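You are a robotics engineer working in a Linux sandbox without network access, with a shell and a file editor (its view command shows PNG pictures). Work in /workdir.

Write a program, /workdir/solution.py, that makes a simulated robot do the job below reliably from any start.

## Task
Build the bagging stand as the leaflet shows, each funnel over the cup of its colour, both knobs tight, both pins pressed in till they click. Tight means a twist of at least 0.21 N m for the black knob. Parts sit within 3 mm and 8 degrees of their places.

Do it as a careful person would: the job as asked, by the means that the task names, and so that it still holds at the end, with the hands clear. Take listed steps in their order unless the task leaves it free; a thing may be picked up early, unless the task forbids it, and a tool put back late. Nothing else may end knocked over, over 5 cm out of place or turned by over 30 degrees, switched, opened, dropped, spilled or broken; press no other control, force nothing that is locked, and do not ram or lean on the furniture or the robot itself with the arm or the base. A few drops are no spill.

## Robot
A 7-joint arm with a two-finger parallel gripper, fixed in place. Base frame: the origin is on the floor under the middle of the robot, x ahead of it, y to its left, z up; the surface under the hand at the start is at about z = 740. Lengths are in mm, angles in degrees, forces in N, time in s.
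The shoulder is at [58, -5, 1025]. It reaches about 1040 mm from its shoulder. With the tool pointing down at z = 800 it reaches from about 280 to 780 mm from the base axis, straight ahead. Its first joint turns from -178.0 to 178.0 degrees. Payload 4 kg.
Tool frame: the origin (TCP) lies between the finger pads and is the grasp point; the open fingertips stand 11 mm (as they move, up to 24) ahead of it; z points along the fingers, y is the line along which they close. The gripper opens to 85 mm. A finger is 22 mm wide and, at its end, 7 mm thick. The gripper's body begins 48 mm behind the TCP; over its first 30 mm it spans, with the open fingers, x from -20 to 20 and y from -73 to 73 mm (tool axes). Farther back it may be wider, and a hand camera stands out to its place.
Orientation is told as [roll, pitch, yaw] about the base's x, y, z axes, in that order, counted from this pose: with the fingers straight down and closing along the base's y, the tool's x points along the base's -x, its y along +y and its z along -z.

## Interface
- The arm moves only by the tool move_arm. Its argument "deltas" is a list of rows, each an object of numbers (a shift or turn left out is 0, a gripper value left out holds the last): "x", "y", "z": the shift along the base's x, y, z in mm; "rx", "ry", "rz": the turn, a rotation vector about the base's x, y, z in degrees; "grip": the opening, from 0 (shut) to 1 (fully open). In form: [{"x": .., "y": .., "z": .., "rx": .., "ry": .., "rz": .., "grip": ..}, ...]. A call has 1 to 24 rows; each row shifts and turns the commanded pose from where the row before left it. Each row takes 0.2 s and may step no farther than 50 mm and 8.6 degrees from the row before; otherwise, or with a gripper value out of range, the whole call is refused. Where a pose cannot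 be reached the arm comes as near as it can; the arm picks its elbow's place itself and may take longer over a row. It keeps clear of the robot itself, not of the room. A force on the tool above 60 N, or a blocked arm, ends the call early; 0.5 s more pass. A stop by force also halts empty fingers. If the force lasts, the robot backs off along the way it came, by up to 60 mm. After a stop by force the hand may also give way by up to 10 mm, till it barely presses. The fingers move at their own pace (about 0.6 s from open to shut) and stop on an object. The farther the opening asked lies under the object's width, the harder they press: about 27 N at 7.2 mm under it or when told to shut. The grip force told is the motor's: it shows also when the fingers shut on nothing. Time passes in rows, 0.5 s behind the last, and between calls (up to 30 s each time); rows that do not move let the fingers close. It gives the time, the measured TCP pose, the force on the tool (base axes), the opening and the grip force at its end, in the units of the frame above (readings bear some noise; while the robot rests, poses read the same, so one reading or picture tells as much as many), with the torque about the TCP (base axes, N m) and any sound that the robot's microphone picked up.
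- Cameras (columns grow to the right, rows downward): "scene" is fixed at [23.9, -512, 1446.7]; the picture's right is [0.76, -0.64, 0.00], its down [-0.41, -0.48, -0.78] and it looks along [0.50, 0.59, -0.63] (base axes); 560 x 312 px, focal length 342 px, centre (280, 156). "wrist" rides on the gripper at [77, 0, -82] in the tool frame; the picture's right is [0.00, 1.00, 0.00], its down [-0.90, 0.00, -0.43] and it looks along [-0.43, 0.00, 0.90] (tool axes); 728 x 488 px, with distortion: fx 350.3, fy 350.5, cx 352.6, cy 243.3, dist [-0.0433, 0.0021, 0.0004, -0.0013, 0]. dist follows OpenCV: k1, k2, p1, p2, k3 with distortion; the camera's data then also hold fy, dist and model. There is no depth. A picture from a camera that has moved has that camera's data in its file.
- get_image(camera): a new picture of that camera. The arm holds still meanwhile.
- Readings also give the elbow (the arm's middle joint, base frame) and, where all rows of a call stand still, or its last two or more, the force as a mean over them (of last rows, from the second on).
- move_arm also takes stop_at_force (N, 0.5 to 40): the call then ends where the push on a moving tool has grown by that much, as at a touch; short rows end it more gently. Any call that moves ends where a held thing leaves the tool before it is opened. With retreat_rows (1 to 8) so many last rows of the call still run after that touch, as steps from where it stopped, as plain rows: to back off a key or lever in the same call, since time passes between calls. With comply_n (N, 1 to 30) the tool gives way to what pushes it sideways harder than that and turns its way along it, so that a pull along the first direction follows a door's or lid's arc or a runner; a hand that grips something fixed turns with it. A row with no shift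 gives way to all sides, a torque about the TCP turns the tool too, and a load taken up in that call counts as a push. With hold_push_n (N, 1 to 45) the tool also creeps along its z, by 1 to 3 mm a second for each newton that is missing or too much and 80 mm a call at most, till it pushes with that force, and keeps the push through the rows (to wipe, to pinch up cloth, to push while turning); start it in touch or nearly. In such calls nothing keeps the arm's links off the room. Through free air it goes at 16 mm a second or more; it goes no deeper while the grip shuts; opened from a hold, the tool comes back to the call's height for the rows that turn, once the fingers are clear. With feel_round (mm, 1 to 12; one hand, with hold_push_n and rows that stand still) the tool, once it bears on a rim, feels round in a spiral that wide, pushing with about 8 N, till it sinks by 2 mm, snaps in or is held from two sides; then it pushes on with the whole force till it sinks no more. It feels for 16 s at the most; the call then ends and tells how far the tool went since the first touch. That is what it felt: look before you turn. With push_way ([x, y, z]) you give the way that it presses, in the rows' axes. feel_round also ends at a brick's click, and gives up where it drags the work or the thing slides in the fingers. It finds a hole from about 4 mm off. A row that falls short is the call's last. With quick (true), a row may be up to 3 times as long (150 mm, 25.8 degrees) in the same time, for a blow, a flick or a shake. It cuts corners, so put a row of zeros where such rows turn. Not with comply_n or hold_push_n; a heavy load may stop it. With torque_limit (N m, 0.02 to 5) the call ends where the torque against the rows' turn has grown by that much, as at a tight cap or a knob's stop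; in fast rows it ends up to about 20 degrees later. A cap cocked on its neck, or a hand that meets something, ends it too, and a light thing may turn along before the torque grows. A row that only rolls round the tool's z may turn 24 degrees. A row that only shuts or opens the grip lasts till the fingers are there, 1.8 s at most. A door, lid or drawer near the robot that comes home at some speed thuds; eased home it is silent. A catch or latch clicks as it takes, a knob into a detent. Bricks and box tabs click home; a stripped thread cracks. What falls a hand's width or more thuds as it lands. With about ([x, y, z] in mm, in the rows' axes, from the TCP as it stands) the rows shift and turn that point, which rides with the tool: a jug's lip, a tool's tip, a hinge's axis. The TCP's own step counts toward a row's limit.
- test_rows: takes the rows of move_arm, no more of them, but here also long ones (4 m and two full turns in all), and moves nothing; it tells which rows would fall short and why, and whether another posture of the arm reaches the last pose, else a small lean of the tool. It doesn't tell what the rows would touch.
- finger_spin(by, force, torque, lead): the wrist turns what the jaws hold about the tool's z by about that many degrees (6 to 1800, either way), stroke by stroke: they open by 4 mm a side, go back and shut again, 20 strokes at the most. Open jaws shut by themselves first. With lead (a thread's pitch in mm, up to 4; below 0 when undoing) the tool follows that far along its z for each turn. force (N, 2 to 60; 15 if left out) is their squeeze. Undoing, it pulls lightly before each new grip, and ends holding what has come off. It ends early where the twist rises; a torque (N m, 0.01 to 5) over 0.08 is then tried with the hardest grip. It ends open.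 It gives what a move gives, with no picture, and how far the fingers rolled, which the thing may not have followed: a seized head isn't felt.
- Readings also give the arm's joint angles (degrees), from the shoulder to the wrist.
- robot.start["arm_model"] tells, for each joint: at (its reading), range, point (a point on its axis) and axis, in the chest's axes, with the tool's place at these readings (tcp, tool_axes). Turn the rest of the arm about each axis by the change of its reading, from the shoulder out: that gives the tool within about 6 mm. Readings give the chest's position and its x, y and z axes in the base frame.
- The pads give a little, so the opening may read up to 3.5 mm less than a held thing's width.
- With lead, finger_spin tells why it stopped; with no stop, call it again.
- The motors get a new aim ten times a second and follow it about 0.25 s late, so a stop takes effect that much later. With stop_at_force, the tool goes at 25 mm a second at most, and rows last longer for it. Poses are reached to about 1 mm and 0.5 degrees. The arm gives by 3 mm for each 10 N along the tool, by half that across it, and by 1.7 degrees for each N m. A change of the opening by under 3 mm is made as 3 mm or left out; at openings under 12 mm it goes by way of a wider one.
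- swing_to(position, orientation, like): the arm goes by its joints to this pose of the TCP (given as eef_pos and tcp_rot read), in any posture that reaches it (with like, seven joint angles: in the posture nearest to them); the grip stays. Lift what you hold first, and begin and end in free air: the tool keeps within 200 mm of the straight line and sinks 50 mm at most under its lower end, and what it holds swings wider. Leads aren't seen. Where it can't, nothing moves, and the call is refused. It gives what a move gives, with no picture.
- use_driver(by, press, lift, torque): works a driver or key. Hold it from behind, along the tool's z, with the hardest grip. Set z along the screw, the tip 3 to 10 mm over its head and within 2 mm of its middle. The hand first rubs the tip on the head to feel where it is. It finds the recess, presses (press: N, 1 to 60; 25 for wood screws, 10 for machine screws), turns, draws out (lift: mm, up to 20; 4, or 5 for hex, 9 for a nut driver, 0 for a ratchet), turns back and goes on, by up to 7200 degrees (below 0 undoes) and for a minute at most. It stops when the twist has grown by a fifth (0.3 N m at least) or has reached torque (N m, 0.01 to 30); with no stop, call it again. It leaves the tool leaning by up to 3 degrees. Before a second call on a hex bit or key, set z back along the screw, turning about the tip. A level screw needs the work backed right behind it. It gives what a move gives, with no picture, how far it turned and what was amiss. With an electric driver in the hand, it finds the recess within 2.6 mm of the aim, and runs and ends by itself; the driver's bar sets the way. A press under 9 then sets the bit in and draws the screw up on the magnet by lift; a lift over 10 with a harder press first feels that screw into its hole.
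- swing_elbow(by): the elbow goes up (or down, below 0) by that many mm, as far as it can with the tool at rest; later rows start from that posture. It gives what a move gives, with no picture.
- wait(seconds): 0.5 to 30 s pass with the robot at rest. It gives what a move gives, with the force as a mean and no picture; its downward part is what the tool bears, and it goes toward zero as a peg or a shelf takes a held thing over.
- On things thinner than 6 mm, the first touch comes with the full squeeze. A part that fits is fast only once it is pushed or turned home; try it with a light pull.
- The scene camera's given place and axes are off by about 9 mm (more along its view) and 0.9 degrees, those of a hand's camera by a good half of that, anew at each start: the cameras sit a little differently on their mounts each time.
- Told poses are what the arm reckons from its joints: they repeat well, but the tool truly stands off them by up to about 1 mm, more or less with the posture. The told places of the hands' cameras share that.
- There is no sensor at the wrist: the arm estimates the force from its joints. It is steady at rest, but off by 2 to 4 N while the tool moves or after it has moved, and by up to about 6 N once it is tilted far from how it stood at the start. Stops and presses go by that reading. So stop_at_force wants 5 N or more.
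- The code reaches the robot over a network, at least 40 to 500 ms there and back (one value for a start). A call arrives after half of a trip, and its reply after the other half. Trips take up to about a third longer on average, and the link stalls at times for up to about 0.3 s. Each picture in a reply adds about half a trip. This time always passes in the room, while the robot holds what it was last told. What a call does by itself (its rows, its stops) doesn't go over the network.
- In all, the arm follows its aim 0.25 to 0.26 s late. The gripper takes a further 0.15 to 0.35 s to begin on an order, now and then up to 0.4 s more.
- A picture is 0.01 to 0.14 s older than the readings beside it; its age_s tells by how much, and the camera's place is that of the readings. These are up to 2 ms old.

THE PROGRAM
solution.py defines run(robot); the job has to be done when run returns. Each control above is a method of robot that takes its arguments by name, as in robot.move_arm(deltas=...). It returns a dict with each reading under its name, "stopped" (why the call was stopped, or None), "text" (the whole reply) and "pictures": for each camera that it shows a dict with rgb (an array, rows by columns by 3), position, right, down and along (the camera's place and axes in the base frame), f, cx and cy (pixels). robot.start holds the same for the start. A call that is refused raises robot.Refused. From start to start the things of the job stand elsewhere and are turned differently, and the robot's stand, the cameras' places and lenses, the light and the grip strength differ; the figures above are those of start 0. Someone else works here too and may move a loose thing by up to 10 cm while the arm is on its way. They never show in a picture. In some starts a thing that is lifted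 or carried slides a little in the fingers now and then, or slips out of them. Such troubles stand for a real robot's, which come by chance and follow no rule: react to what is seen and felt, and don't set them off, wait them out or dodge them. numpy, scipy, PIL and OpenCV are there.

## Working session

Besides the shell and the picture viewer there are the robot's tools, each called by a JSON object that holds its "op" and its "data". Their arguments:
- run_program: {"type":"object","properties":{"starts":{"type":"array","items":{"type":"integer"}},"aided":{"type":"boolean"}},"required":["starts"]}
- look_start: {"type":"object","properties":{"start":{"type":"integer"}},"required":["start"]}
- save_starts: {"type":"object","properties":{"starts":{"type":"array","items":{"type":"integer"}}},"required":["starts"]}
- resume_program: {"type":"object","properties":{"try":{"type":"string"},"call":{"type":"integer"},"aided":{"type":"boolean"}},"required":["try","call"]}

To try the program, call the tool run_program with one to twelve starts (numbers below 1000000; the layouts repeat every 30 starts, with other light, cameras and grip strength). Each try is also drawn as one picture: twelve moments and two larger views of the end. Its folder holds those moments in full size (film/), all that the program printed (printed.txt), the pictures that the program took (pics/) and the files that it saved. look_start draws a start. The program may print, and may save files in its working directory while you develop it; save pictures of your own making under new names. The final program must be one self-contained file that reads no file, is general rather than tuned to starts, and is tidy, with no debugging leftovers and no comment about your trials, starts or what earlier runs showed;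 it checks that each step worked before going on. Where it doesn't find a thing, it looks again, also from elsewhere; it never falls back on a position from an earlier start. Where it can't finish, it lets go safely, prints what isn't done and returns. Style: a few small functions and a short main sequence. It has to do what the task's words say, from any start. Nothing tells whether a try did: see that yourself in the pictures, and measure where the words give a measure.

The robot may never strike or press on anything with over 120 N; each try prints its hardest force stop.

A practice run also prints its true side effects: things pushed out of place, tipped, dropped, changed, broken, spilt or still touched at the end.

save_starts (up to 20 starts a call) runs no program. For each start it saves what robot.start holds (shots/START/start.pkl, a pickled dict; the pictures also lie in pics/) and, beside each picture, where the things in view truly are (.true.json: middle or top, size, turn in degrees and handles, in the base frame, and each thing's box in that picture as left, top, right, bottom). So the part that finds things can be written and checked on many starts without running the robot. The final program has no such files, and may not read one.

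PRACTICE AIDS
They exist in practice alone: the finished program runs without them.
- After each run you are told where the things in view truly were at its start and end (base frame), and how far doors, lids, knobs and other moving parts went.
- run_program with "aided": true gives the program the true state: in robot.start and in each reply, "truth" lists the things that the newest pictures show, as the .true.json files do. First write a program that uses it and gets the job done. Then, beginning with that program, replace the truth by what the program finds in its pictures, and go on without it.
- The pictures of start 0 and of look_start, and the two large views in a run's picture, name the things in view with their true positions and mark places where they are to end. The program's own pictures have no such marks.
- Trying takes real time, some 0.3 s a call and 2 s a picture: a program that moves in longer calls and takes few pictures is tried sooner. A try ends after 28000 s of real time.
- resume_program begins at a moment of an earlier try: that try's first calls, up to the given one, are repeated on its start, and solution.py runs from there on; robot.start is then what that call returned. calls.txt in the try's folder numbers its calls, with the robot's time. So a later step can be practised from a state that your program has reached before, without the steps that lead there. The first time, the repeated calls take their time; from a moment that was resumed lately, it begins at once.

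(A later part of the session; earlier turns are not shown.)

View /tmp/a.png

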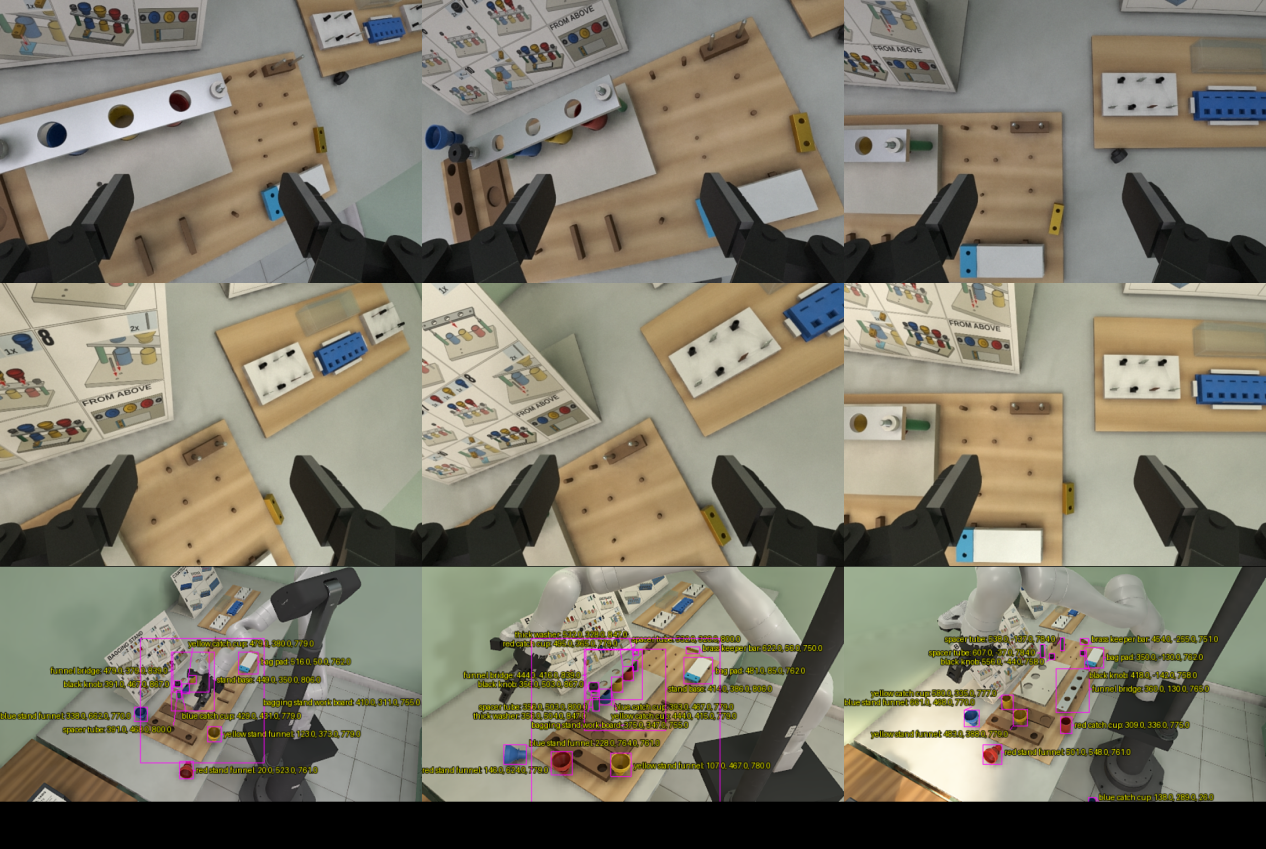

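```bash
cd /workdir && wc -l dev/src/*.py && cat options.txt
```

```text
   215 dev/src/10_geometry.py
    89 dev/src/20_models.py
   161 dev/src/30_fit.py
   430 dev/src/40_find.py
   269 dev/src/50_arm.py
   237 dev/src/60_plan.py
   211 dev/src/70_bench.py
   441 dev/src/80_work.py
    74 dev/src/90_main.py
  2127 total
dict(fast=True, drops=0.3)
```

```bash
cd /workdir && cat dev/src/70_bench.py
```

```text
# ---------------------------------------------------------------- the bench as it is known

COLOURS = ("blue", "yellow", "red")
KIT = ([Thing(f"{colour} {name}", shape, None, colour) for name, shape in (("funnel", FUNNEL), ("cup", CUP))
        for colour in COLOURS] + [Thing("keeper", KEEPER, None, "yellow")]
       + [Thing(f"{which} {name}", shape, None, colour) for which in ("left", "right")
          for name, shape, colour in (("tube", TUBE, "green"), ("knob", KNOB, "black"), ("washer", WASHER, "white"))])
STORED = [standing("bridge", BRIDGE, 0, -100, 21), standing("pad", PAD, 260, -110, 17),
          standing("far pin", PIN, 288, 130, 11), standing("near pin", PIN, 332, 130, 11)]
FOUND = 0.35


@dataclass
class Bench:
    board: np.ndarray
    base: np.ndarray = None
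    leaflet: np.ndarray = None
    parts: dict = field(default_factory=dict)
    last_seen: dict = field(default_factory=dict)
    uneven: list = field(default_factory=list)          # spots where a part met something as it was set down
    false_leads: list = field(default_factory=list)     # spots where a part seemed to be, but was not

    def lose(self, part):
        self.parts.pop(part.name, None)
        self.last_seen[part.name] = part.place * (1, 1, 0) + (TABLE_Z + 20) * Z

    def doubt(self, part):
        self.false_leads.append(part.place)
        if part.name in self.last_seen:
            self.parts.pop(part.name, None)
        else:
            self.lose(part)

    def carry(self, support, before, after):
        """Moves the parts that lie on a support along with its frame."""
        for name, part in self.parts.items():
            if (abs(support.moved(before).local(part.place)[:2]) < support.shape.half[:2]).all():
                self.parts[name] = part.moved(after @ inv(before))

    def move_board(self, board):
        self.carry(BOARD, self.board, board)
        self.board, self.base = board, board @ inv(self.board) @ self.base

    def move_base(self, base):
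        self.carry(BASE, self.base, base)
        self.base = base

    def obstacles(self, without=None):
        return ([thing.moved(self.board) for thing in (TABLE, *FITTINGS, *CLEATS, *NEXT_BENCH)]
                + [thing.moved(self.base) for thing in STAND] + [BEHIND_LEAFLET.moved(self.leaflet)]
                + [part for part in self.parts.values() if without is None or part.name != without.name])

    def known(self, without=None):
        return [thing for thing in self.obstacles(without) if thing.name != "neighbour"]


UNKNOWN = [box("table", (-2000, -2000, 0), (2000, 2000, TABLE_Z + 150))]


def look_from(arm, tools, obstacles):
    """A picture from the first of these poses of the hand that is clear and comfortable."""
    costs = [max(posture(tool)[1], 1.2) + k / 4 if room_for(tool, hand_skin(85), obstacles) > 8 else np.inf
             for k, tool in enumerate(tools)]
    if np.isinf(costs).all():
        raise Trouble("the camera cannot be brought there")
    travel(arm, tools[np.argmin(costs)], obstacles, 85)
    return arm.look()


def view_from(arm, frame, eye, target, top=Y, obstacles=UNKNOWN):
    """A picture from an eye to a target, all given in a frame; from farther out where the arm would be cramped."""
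    eye, target, top = apply(frame, eye), apply(frame, target), frame[:3, :3] @ top
    outward = unit(X + unit(target * (1, 1, 0)))
    return look_from(arm, [arm.looking(eye + shift * outward, target, top) for shift in range(0, 121, 20)], obstacles)


def overview(arm):
    """Looks down from high up, at one bearing after another, till the board shows."""
    arm.go(within_reach(pose([*arm.tool[:2, 3], TABLE_Z + 380], arm.tool[:3, :3])))
    views, ahead = [], np.degrees(np.arctan2(arm.tool[1, 3], arm.tool[0, 3]))
    for bearing in (np.clip(ahead, -15, 60), 45, 0, -45, 90):
        views.append(view_from(arm, pose(TABLE_Z * Z, turn(bearing * Z)), (500, 0, 560), (500, 0, 0), X))
        board, match = find_board(views)
        log("board", match)  # dbg
        if match > 0.5:
            return board, views
    raise Trouble("the work board was not found")


def survey(arm, board, shift=0):
    """Pictures all over the board and the table round it."""
    near = [((x + shift, -70, 385), (x + shift, -130, 0)) for x in (-340, -170, 0, 170, 340)]
    far = [((x - shift, 90, 390), (x - shift, 110, 0)) for x in (350, 230, 70, -120, -240, -360)]
    views = []
    for stand in near + far:
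        with suppress(Trouble):
            views.append(view_from(arm, board, *stand))
    return views


def place_board(arm, bench, views):
    """Calibrates the camera on the board and finds the leaflet."""
    slanted = [view_from(arm, bench.board, (110 * side, 10, 330), (20 * side, 20, 20), side * X + 0.2 * Y)
               for side in (-1, 1)]
    bench.board, arm.correction = calibrate(views + slanted, bench.board)
    bench.base = bench.board
    bench.leaflet, score = find_leaflet(views[-6:], bench.board)
    log("calibrated", bench.board[:3, 3], turn_of(bench.board[:3, :3]), arm.correction, "leaflet", score)  # dbg


def space_for(bench, views, low=(-550, -230), high=(450, 460)):
    """The room in which parts may lie; it takes in the top of the stand once the bridge is up there."""
    blockers = [BEHIND_LEAFLET.moved(bench.leaflet), BASE.moved(bench.base)]
    blockers += [part for part in bench.parts.values() if part.shape is BRIDGE and part.place[2] > TABLE_Z + 90]
    return Space(views, bench.board, (*low, 0), (*high, 150 if len(blockers) > 2 else 102), blockers, bench.false_leads)


def explore(arm):
    """Finds the board, the leaflet and the parts. Gives the bench and the leaflet's order of colours."""
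    board, views = overview(arm)
    bench = Bench(board)
    views += survey(arm, board)
    place_board(arm, bench, views)
    bench.parts = {part.name: replace(part.moved(bench.board), checked=True) for part in STORED}
    space = space_for(bench, views[-11:])
    for part in KIT:
        found = find_part(space, part, bench.known())
        if found and found.score > FOUND:
            bench.parts[part.name] = found
        log(part.name, *([found.score, apply(inv(bench.board), found.place), angle_between(found.pose[:3, 2], Z)] if found else []))  # dbg
    return bench, read_colour_order(views, bench.leaflet)


def views_round(arm, bench, spot, height, spread, along=None):
    """Pictures of a spot from three sides, and from both ends of a level way along, as far as the arm gets there."""
    frame, views = pose(spot, turn(np.degrees(np.arctan2(spot[1], spot[0])) * Z)), []
    stands = [(spread * np.array(side), (0, 0, 0)) for side in ((-0.3, 1, 0), (0.4, 0, 0), (-0.3, -1, 0))]
    for way in () if along is None else unit(along * (1, 1, 0)) @ frame[:3, :3] * [[1], [-1]]:
        stands.append((160 * way, 70 * way))
    for eye, target in stands:
        for rise in (0, 60, 120):
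            try:
                views.append(view_from(arm, frame, eye + (height + rise) * Z, target, X, bench.obstacles()))
                break
            except Trouble:
                continue
    return views


def space_near(arm, bench, part, spot, reach, along=None):
    """Looks at all the room in which a part lies if it is within that reach of a spot."""
    views = views_round(arm, bench, spot, 200 + reach, 60 + 0.3 * reach, along)
    if len(views) < 2:
        raise Trouble(f"there is no room to look at the {part.name}")
    middle, margin = apply(inv(bench.board), spot)[:2], reach + max(45, part.shape.half.max())
    return space_for(bench, views, middle - margin, middle + margin)


def search(arm, bench, part):
    """The likeliest place of a part that is not known: round where it was last seen first, then all over."""
    def spaces():
        if part.name in bench.last_seen:
            with suppress(Trouble):
                yield space_near(arm, bench, part, bench.last_seen[part.name], 130)
        for shift in (0, 45):
            yield space_for(bench, survey(arm, bench.board, shift))

    best, merit = None, 0
    for space in spaces():
        found = find_part(space, part, bench.known())
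        log("search", part.name, len(space.views), *([found.score, apply(inv(bench.board), found.place)] if found else []))  # dbg
        if found and found.score > 0.2 and space.merit(found) > merit:
            best, merit = found, space.merit(found)
        if merit > FOUND:
            break
    if not best:
        raise Trouble(f"the {part.name} was not found")
    bench.parts[part.name] = best
    return best


def inspect(arm, bench, part):
    """The pose of a part as pictures from close by show it."""
    lying_cup = part.shape is CUP and abs(part.pose[2, 2]) < 0.65
    space = space_near(arm, bench, part, part.place, 15, part.pose[:3, 2] if lying_cup else None)
    found = find_part(space, replace(part, hints=[part.pose]), bench.known(part))
    log("inspected", *([found.score, apply(inv(bench.board), found.place), tilt_of(found), true_error(arm, found)] if found else []))  # dbg
    enough = (0.48 if part.shape in (WASHER, KNOB) else FOUND) * 0.8 ** space.doubts(part)
    if not found or found.score < max(enough, 0.26):
        bench.doubt(part)
        raise Trouble(f"the {part.name} is not where it seemed to be")
    return found


def point_first(arm, bench, pin):
    """The pin with its z out of its pointed end, as a look from very close by tells if it lies."""
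    if abs(pin.pose[2, 2]) > 0.8:
        return pin if pin.pose[2, 2] > 0 else flipped(pin)
    along, beside = pin.pose[:3, 2], unit(np.cross(pin.pose[:3, 2], Z))
    tools = [arm.looking(pin.place + height * (Z + 0.2 * top), pin.place - 0.28 * height * top, top)
             for height in range(105, 240, 15) for top in (beside, -beside)]
    view = look_from(arm, tools, bench.obstacles())
    starts = [pin.moved(pose(a * beside + b * along)) for a in (0, -2, 2, -4, 4) for b in (0, -3, 3, -7, 7)]
    seen = max([refit_along(start, np.eye(3), [view], bench.known(pin), (2, 2, 0.5, 0.5, 0.5, 3), (5, 4, 3, 2, 2))
                for start in starts], key=lambda thing: thing.score * gleam(thing, [view]))
    log("close look", norm(view.eye - pin.place), seen.score, repr(seen.pose[:3].round(4).tolist()), seen.place - pin.place, tip_contrast(view, seen), tip_contrast(view, flipped(seen)), true_error(arm, seen))  # dbg
    seen = max((seen, flipped(seen)), key=lambda end: tip_contrast(view, end))
    if seen.score < 0.3 or tip_contrast(view, seen) < 8:
        bench.doubt(pin)
        raise Trouble(f"the {pin.name} does not show from close by")
    return seen
```

```bash
cd /workdir && cat dev/src/10_geometry.py dev/src/20_models.py
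```

```text
"""Builds the bagging stand of the leaflet. Lengths are in mm, angles in degrees."""
import itertools
from contextlib import suppress
from dataclasses import dataclass, field, replace
from functools import cached_property, lru_cache

import cv2
import numpy as np
from numpy.linalg import inv, norm
from scipy import ndimage
from scipy.spatial.transform import Rotation
# dbg-begin
import os, pickle, time, traceback
np.set_printoptions(precision=2, suppress=True, linewidth=200)
LOG, SHOTS, VERBOSE, BARS = [], {}, False, []
import builtins
def print(*a): log("PRINT", *a) if "trying again" in str(a) else builtins.print(*a)
def log(*a): LOG.append(" ".join(f"{x:.2f}" if isinstance(x, (float, np.floating)) else str(x) for x in a))
# dbg-end

# ---------------------------------------------------------------- geometry

X, Y, Z = np.eye(3)
TOOL_DOWN = np.diag([-1.0, 1.0, -1.0])


def unit(v):
    return v / (norm(v, axis=-1, keepdims=True) + 1e-12)


def wrap(angle):
    return (angle + 180) % 360 - 180


def turn(rotation_vector):
    return cv2.Rodrigues(np.radians(np.array(rotation_vector, float)))[0]


def turn_of(rotation):
    return Rotation.from_matrix(rotation).as_rotvec(degrees=True)


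def angle_between(a, b):
    return np.degrees(np.arctan2(norm(np.cross(a, b)), np.dot(a, b)))


def turn_onto(a, b):
    """The shortest rotation that takes direction a to direction b."""
    axis = np.cross(a, b)
    if norm(axis) < 1e-9:
        axis = np.cross(a, X if abs(a[0]) < 0.9 else Y)
    return turn(unit(axis) * angle_between(a, b))


def pose(place=(0, 0, 0), rotation=np.eye(3)):
    matrix = np.eye(4)
    matrix[:3, :3], matrix[:3, 3] = rotation, place
    return matrix


def nudge(six):
    return pose(six[:3], turn(six[3:]))


def apply(frame, points):
    return np.asarray(points, float) @ frame[:3, :3].T + frame[:3, 3]


def apply_to_edges(frame, edges):
    return np.c_[apply(frame, edges[:, :3]), edges[:, 3:] @ frame[:3, :3].T]


def ring(radius, height, count):
    """Points on a level circle and their tangents."""
    angles = (np.arange(count) + 0.5) * 2 * np.pi / count
    out = np.c_[np.cos(angles), np.sin(angles), np.zeros(count)]
    return np.c_[radius * out + height * Z, -out[:, 1], out[:, 0], out[:, 2]]


def stroke(a, b, spacing):
    """Points on a straight edge and their tangents."""
    count = int(np.clip(norm(b - a) / spacing, 1, 24))
    share = (np.arange(count)[:, None] + 0.5) / count
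    return np.c_[a + share * (b - a), np.tile(unit(b - a), (count, 1))]


class Lathe:
    """A solid of revolution about z, from the (radius, height) corners of its section."""
    CELL = 0.1

    def __init__(self, *section, spacing=2.5):
        self.section, self.spacing = np.array(section, float), spacing
        radius, height = self.section.max(0)
        self.section[:, 1] -= height / 2
        self.half = np.array([radius, radius, height / 2])
        self.span = self.half[1:] + 4
        solid = np.zeros((int(2 * self.span[1] / self.CELL) + 2, int(self.span[0] / self.CELL) + 2), np.uint8)
        cv2.fillPoly(solid, [np.round((self.section + [0, self.span[1]]) / self.CELL).astype(np.int32)], 1)
        self.table = self.CELL * (ndimage.distance_transform_edt(1 - solid) - ndimage.distance_transform_edt(solid))
        rings = [ring(r, z, int(np.clip(5.5 * r / spacing, 10, 48))) for r, z in self.section if r > 0]
        self.rims = np.vstack(rings)
        self.hull = self.rims[:, :3]

    def distance(self, points):
        r, z = np.hypot(points[..., 0], points[..., 1]), points[..., 2]
        r_in, z_in = np.minimum(r, self.span[0]), np.clip(z, -self.span[1], self.span[1])
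        near = self.table[((z_in + self.span[1]) / self.CELL + 0.5).astype(int), (r_in / self.CELL + 0.5).astype(int)]
        return near + np.hypot(r - r_in, z - z_in)

    def edges(self, eye):
        """Its rims, and the lines where its flanks turn away from the eye."""
        found = [self.rims]
        for (r1, z1), (r2, z2) in zip(self.section, self.section[1:]):
            if z2 - z1 > 1.2 * self.spacing:
                cosine = (r1 + (r2 - r1) / (z2 - z1) * (eye[2] - z1)) / (np.hypot(*eye[:2]) + 1e-9)
                for side in (-1, 1) if abs(cosine) < 1 else ():
                    angle = np.arctan2(eye[1], eye[0]) + side * np.arccos(cosine)
                    out = np.array([np.cos(angle), np.sin(angle), 0])
                    found.append(stroke(r1 * out + z1 * Z, r2 * out + z2 * Z, self.spacing))
        return np.vstack(found)

    @lru_cache(maxsize=32)
    def skin(self, spacing):
        outline = np.vstack([np.linspace(a, b, 1 + int(norm(b - a) / spacing), endpoint=False)
                             for a, b in zip(self.section, np.roll(self.section, -1, 0))])
        return np.vstack([ring(r, z, 6 + int(6.3 * r / spacing))[:, :3] for r, z in outline if r > 0])


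class Block:
    """A box about the origin, with (x, y, radius) bores along z."""

    def __init__(self, size, bores=(), lines=()):
        self.half, self.bores = np.array(size) / 2, bores
        self.hull = np.array(list(itertools.product((-1, 1), repeat=3))) * self.half
        pairs = [(a, b) for a, b in itertools.combinations(self.hull, 2) if np.count_nonzero(a - b) == 1]
        rims = [stroke(np.array(a, float), np.array(b, float), 2.5) for a, b in [*pairs, *lines]]
        for (x, y, radius), side in itertools.product(bores, (-1, 1)):
            rims.append(ring(radius, side * self.half[2], int(np.clip(2.2 * radius, 16, 32))) + [x, y, 0, 0, 0, 0])
        self.rims = np.vstack(rims)

    def distance(self, points):
        over = abs(points) - self.half
        gap = norm(np.maximum(over, 0), axis=-1) + np.minimum(over.max(-1), 0)
        for x, y, radius in self.bores:
            gap = np.maximum(gap, radius - np.hypot(points[..., 0] - x, points[..., 1] - y))
        return gap

    def edges(self, eye):
        return self.rims

    @lru_cache(maxsize=32)
    def skin(self, spacing):
        grid = np.array(list(itertools.product(*[np.linspace(-h, h, 2 + int(2 * h / spacing)) for h in self.half])))
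        return grid[np.isclose(abs(grid), self.half).any(1)]


@dataclass(eq=False)
class Thing:
    name: str
    shape: object
    pose: np.ndarray
    colour: str = ""
    score: float = 0.0
    checked: bool = False   # whether its pose is known well enough to take it
    hints: tuple = ()       # poses in which it may well be found
    grazable: float = 0.0   # by how much its berth may be cut

    @property
    def place(self):
        return self.pose[:3, 3]

    @property
    def corners(self):
        return apply(self.pose, self.shape.hull)

    @cached_property
    def bounds(self):
        return self.corners.min(0), self.corners.max(0)

    def skin(self, spacing):
        """Points all over its outside."""
        return apply(self.pose, self.shape.skin(spacing))

    def moved(self, frame):
        return replace(self, pose=frame @ self.pose)

    def local(self, points):
        return (points - self.place) @ self.pose[:3, :3]

    def distance(self, points):
        return self.shape.distance(self.local(points)) + self.grazable

    def hides(self, points, eye):
        """Which of the points lie behind this thing, seen from the eye."""
        start = self.local(points)
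        way = self.local(eye) - start
        cuts = (np.array([-1, 1])[:, None, None] * self.shape.half - start) / (way + 1e-9)
        enter, leave = np.maximum(cuts.min(0).max(1), 0), np.minimum(cuts.max(0).min(1), 1)
        hidden = leave > enter
        if hidden.any():
            along = np.linspace(enter[hidden], leave[hidden], 32)[..., None]
            hidden[hidden] = (self.shape.distance(start[hidden] + along * way[hidden]) < -0.25).any(0)
        return hidden


def box(name, low, high, bores=()):
    low, high = np.array(low, float), np.array(high, float)
    middle = (low + high) / 2
    return Thing(name, Block(abs(high - low), [(x - middle[0], y - middle[1], r) for x, y, r in bores]), pose(middle))


def standing(name, shape, x, y, z):
    return Thing(name, shape, pose((x, y, z + shape.half[2])))


# ---------------------------------------------------------------- the kit and the hand
# The board's frame lies on the table under the board's middle: x to the robot's right, y away from it.
# The stand's base is loose on the board; its frame is the same as long as it has not been pushed.

TABLE_Z = 740
BOARD_TOP, BASE_TOP, BRIDGE_TOP, ROD_TOP = 9, 25, 103, 123
ROW_Y, SEAT_X, ROD_X = 97, (-72, 0, 72), (-124, 124)
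PIN_X, PIN_Y = -60, (27, -5)

CUP = Lathe((0, 0), (20.5, 0), (20.5, 52), (18.5, 52), (18.5, 2), (0, 2))
FUNNEL = Lathe((10.7, 0), (12, 0), (13, 2), (13, 20), (18, 20), (18, 23), (14, 23), (28, 46), (28, 60),
               (25.7, 60), (25.7, 46), (10.7, 23))
TUBE = Lathe((4.7, 0), (9, 0), (9, 70), (4.7, 70))
WASHER = Lathe((4.7, 0), (11, 0), (11, 8), (4.7, 8))
KNOB = Lathe((4.3, 0), (9, 0), (9, 6), (14.8, 6), (14.8, 18), (4.3, 18))
PIN = Lathe((0, 0), (3, 0), (3, 49.5), (1, 52), (0, 52))
ROD = Lathe((0, 0), (4, 0), (4, ROD_TOP - BASE_TOP - 1.5), (2.8, ROD_TOP - BASE_TOP), (0, ROD_TOP - BASE_TOP))
BRIDGE = Block((276, 48, 8), [(x, 0, 13.7) for x in SEAT_X] + [(x, 0, 4.7) for x in ROD_X])
PAD = Block((150, 56, 11), [(-60, y, 3.8) for y in (-16, 16)], [((-45, -28, 5.5), (-45, 28, 5.5))])
KEEPER = Block((54, 18, 12), [(x, 0, 3.8) for x in (-16, 16)])

TABLE = box("table", (-2000, -2000, -100), (2000, 2000, 0))
BOARD = box("board", (-370, -160, 0), (370, 160, BOARD_TOP))
BASE = box("base", (-142, -27, BOARD_TOP), (142, 137, BASE_TOP),
           [(x, ROW_Y, 21.3) for x in SEAT_X] + [(PIN_X, y, 3.2) for y in PIN_Y])
RODS = [standing("rod", ROD, x, ROW_Y, BASE_TOP) for x in ROD_X]
RACKS = [box("rack", (-322, -90, BOARD_TOP), (-278, 150, 31), [(-300, y, 13.7) for y in (-60, 30, 120)]),
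         box("rack", (-233, -90, BOARD_TOP), (-177, 150, 17), [(-205, y, 21.3) for y in (-60, 30, 120)]),
         box("rack", (275, 120, BOARD_TOP), (345, 140, 24.5), [(x, 130, 3.8) for x in (288, 332)])]
PEGS = [standing("peg", Lathe((0, 0), (radius, 0), (radius, height), (0, height)), x, y, BOARD_TOP)
        for radius, height, places in ((3.8, 20, [(190, 130), (245, 130)]), (3.8, 4, [(190, 70), (245, 70)]),
                                       (3.6, 6, [(310, 75), (310, 13)]), (2.7, 6, [(220, 6), (220, -26)]))
        for x, y in places]
CLEATS = ([box("cleat", (x - 5, -130, BOARD_TOP), (x + 5, -70, 21)) for x in (-36, 36)]
          + [box("cleat", (x - 5, -143, BOARD_TOP), (x + 5, -77, 17)) for x in (210, 300)]
          + [box("cleat", (x - 4, -104, BOARD_TOP), (x + 4, -96, 27)) for x in ROD_X]
          + [box("rack", (-233, -90, BOARD_TOP), (-177, 150, 11))])
STAND, FITTINGS = [BASE, *RODS], [BOARD, *RACKS, *PEGS]
NEXT_BENCH = [box("neighbour", (450, 20, 0), (900, 330, 35)), box("neighbour", (450, 280, 0), (900, 500, 270))]

# The leaflet's frame lies on the table under the middle of its lower edge; the sheet leans back from there.
LEAFLET_SLOPE = pose((0, 0, 2), turn(62 * X))
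LEAFLET_GRID = ([((x, -140, 1), (x, 126, 1)) for x in (-203, -101.5, 0, 101.5, 203)]
                + [((-203, y, 1), (203, y, 1)) for y in (-140, -51, 37)])
LEAFLET = Thing("leaflet", Block((420, 297, 2), lines=LEAFLET_GRID), LEAFLET_SLOPE @ pose((0, 148.5, -1)))
BEHIND_LEAFLET = Thing("leaflet", Block((420, 297, 200)), LEAFLET_SLOPE @ pose((0, 148.5, -102)))
FUNNELS_ON_LEAFLET = [apply(LEAFLET_SLOPE, ring(5, 0, 12)[:, :3] + (x, 62, 0)) for x in (127, 150, 173)]


CAMERA_AT = (77, 0, -82)
# The edges that the open fingers show to the hand camera, in the tool's frame.
FINGER_EDGES = np.vstack([stroke(np.multiply(a, (1, side, 1)), np.multiply(b, (1, side, 1)), 1.5) for side in (-1, 1)
                          for a, b in (((-11.2, 42.5, -19), (-11.2, 42.5, 7)), ((-7, 42.5, 11), (7, 42.5, 11)),
                                       ((11, 44.5, 11), (11, 48.5, 11)), ((11, 43.5, -21), (11, 43.5, 8)),
                                       ((11, 48.6, -13), (11, 48.6, 9)))])


def fingertip(width):
    """How far the fingertips stand ahead of the TCP at this opening."""
    return np.sqrt(57.5 ** 2 - (width / 2 - 5.5) ** 2) - 33


def link(a, b, breadth):
    """A finger link between two joints in the tool's y-z plane."""
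    a, b = np.array([0, *a]), np.array([0, *b])
    along = unit(b - a)
    return Thing("hand", Block((breadth, 12, norm(b - a) + 10)), pose((a + b) / 2, np.c_[X, np.cross(along, X), along]))


@lru_cache(maxsize=None)
def hand(width):
    """The gripper, its cameras and the wrist as boxes in the tool's frame."""
    face, tip = width / 2, fingertip(width)
    knuckle = (min(62.5, 56 + 0.14 * width), -63.5 - 0.27 * width)
    finger = [box("pad", (-11, face, tip - 37.5), (11, face + 7.5, tip)),
              box("hand", (-10, face + 7, tip - 42), (10, face + 13.5, tip - 6)),
              link((face + 7.5, tip - 44.5), (face + 25.5, tip - 51), 28),
              link((face + 7.5, tip - 44.5), (13, -77.5), 39),
              link((face + 25.5, tip - 51), knuckle, 36),
              link((30.6, -83.5), knuckle, 28)]
    body = [box("hand", (-18, -28, -80), (18, 28, -48)),
            box("hand", (-20, -42, -105), (20, 42, -70)),
            box("hand", (-56, -17, -122), (-30, 17, -82)),
            box("hand", (30, -47, -172), (82, 47, -132)),
            box("camera", (60, -18, -128), (102, 18, -82)),
            Thing("hand", Lathe((0, 0), (46, 0), (46, 160), (39, 200), (39, 255), (0, 255)), pose((0, 0, -227)))]
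    return finger + [part.moved(pose(rotation=turn(180 * Z))) for part in finger] + body
```

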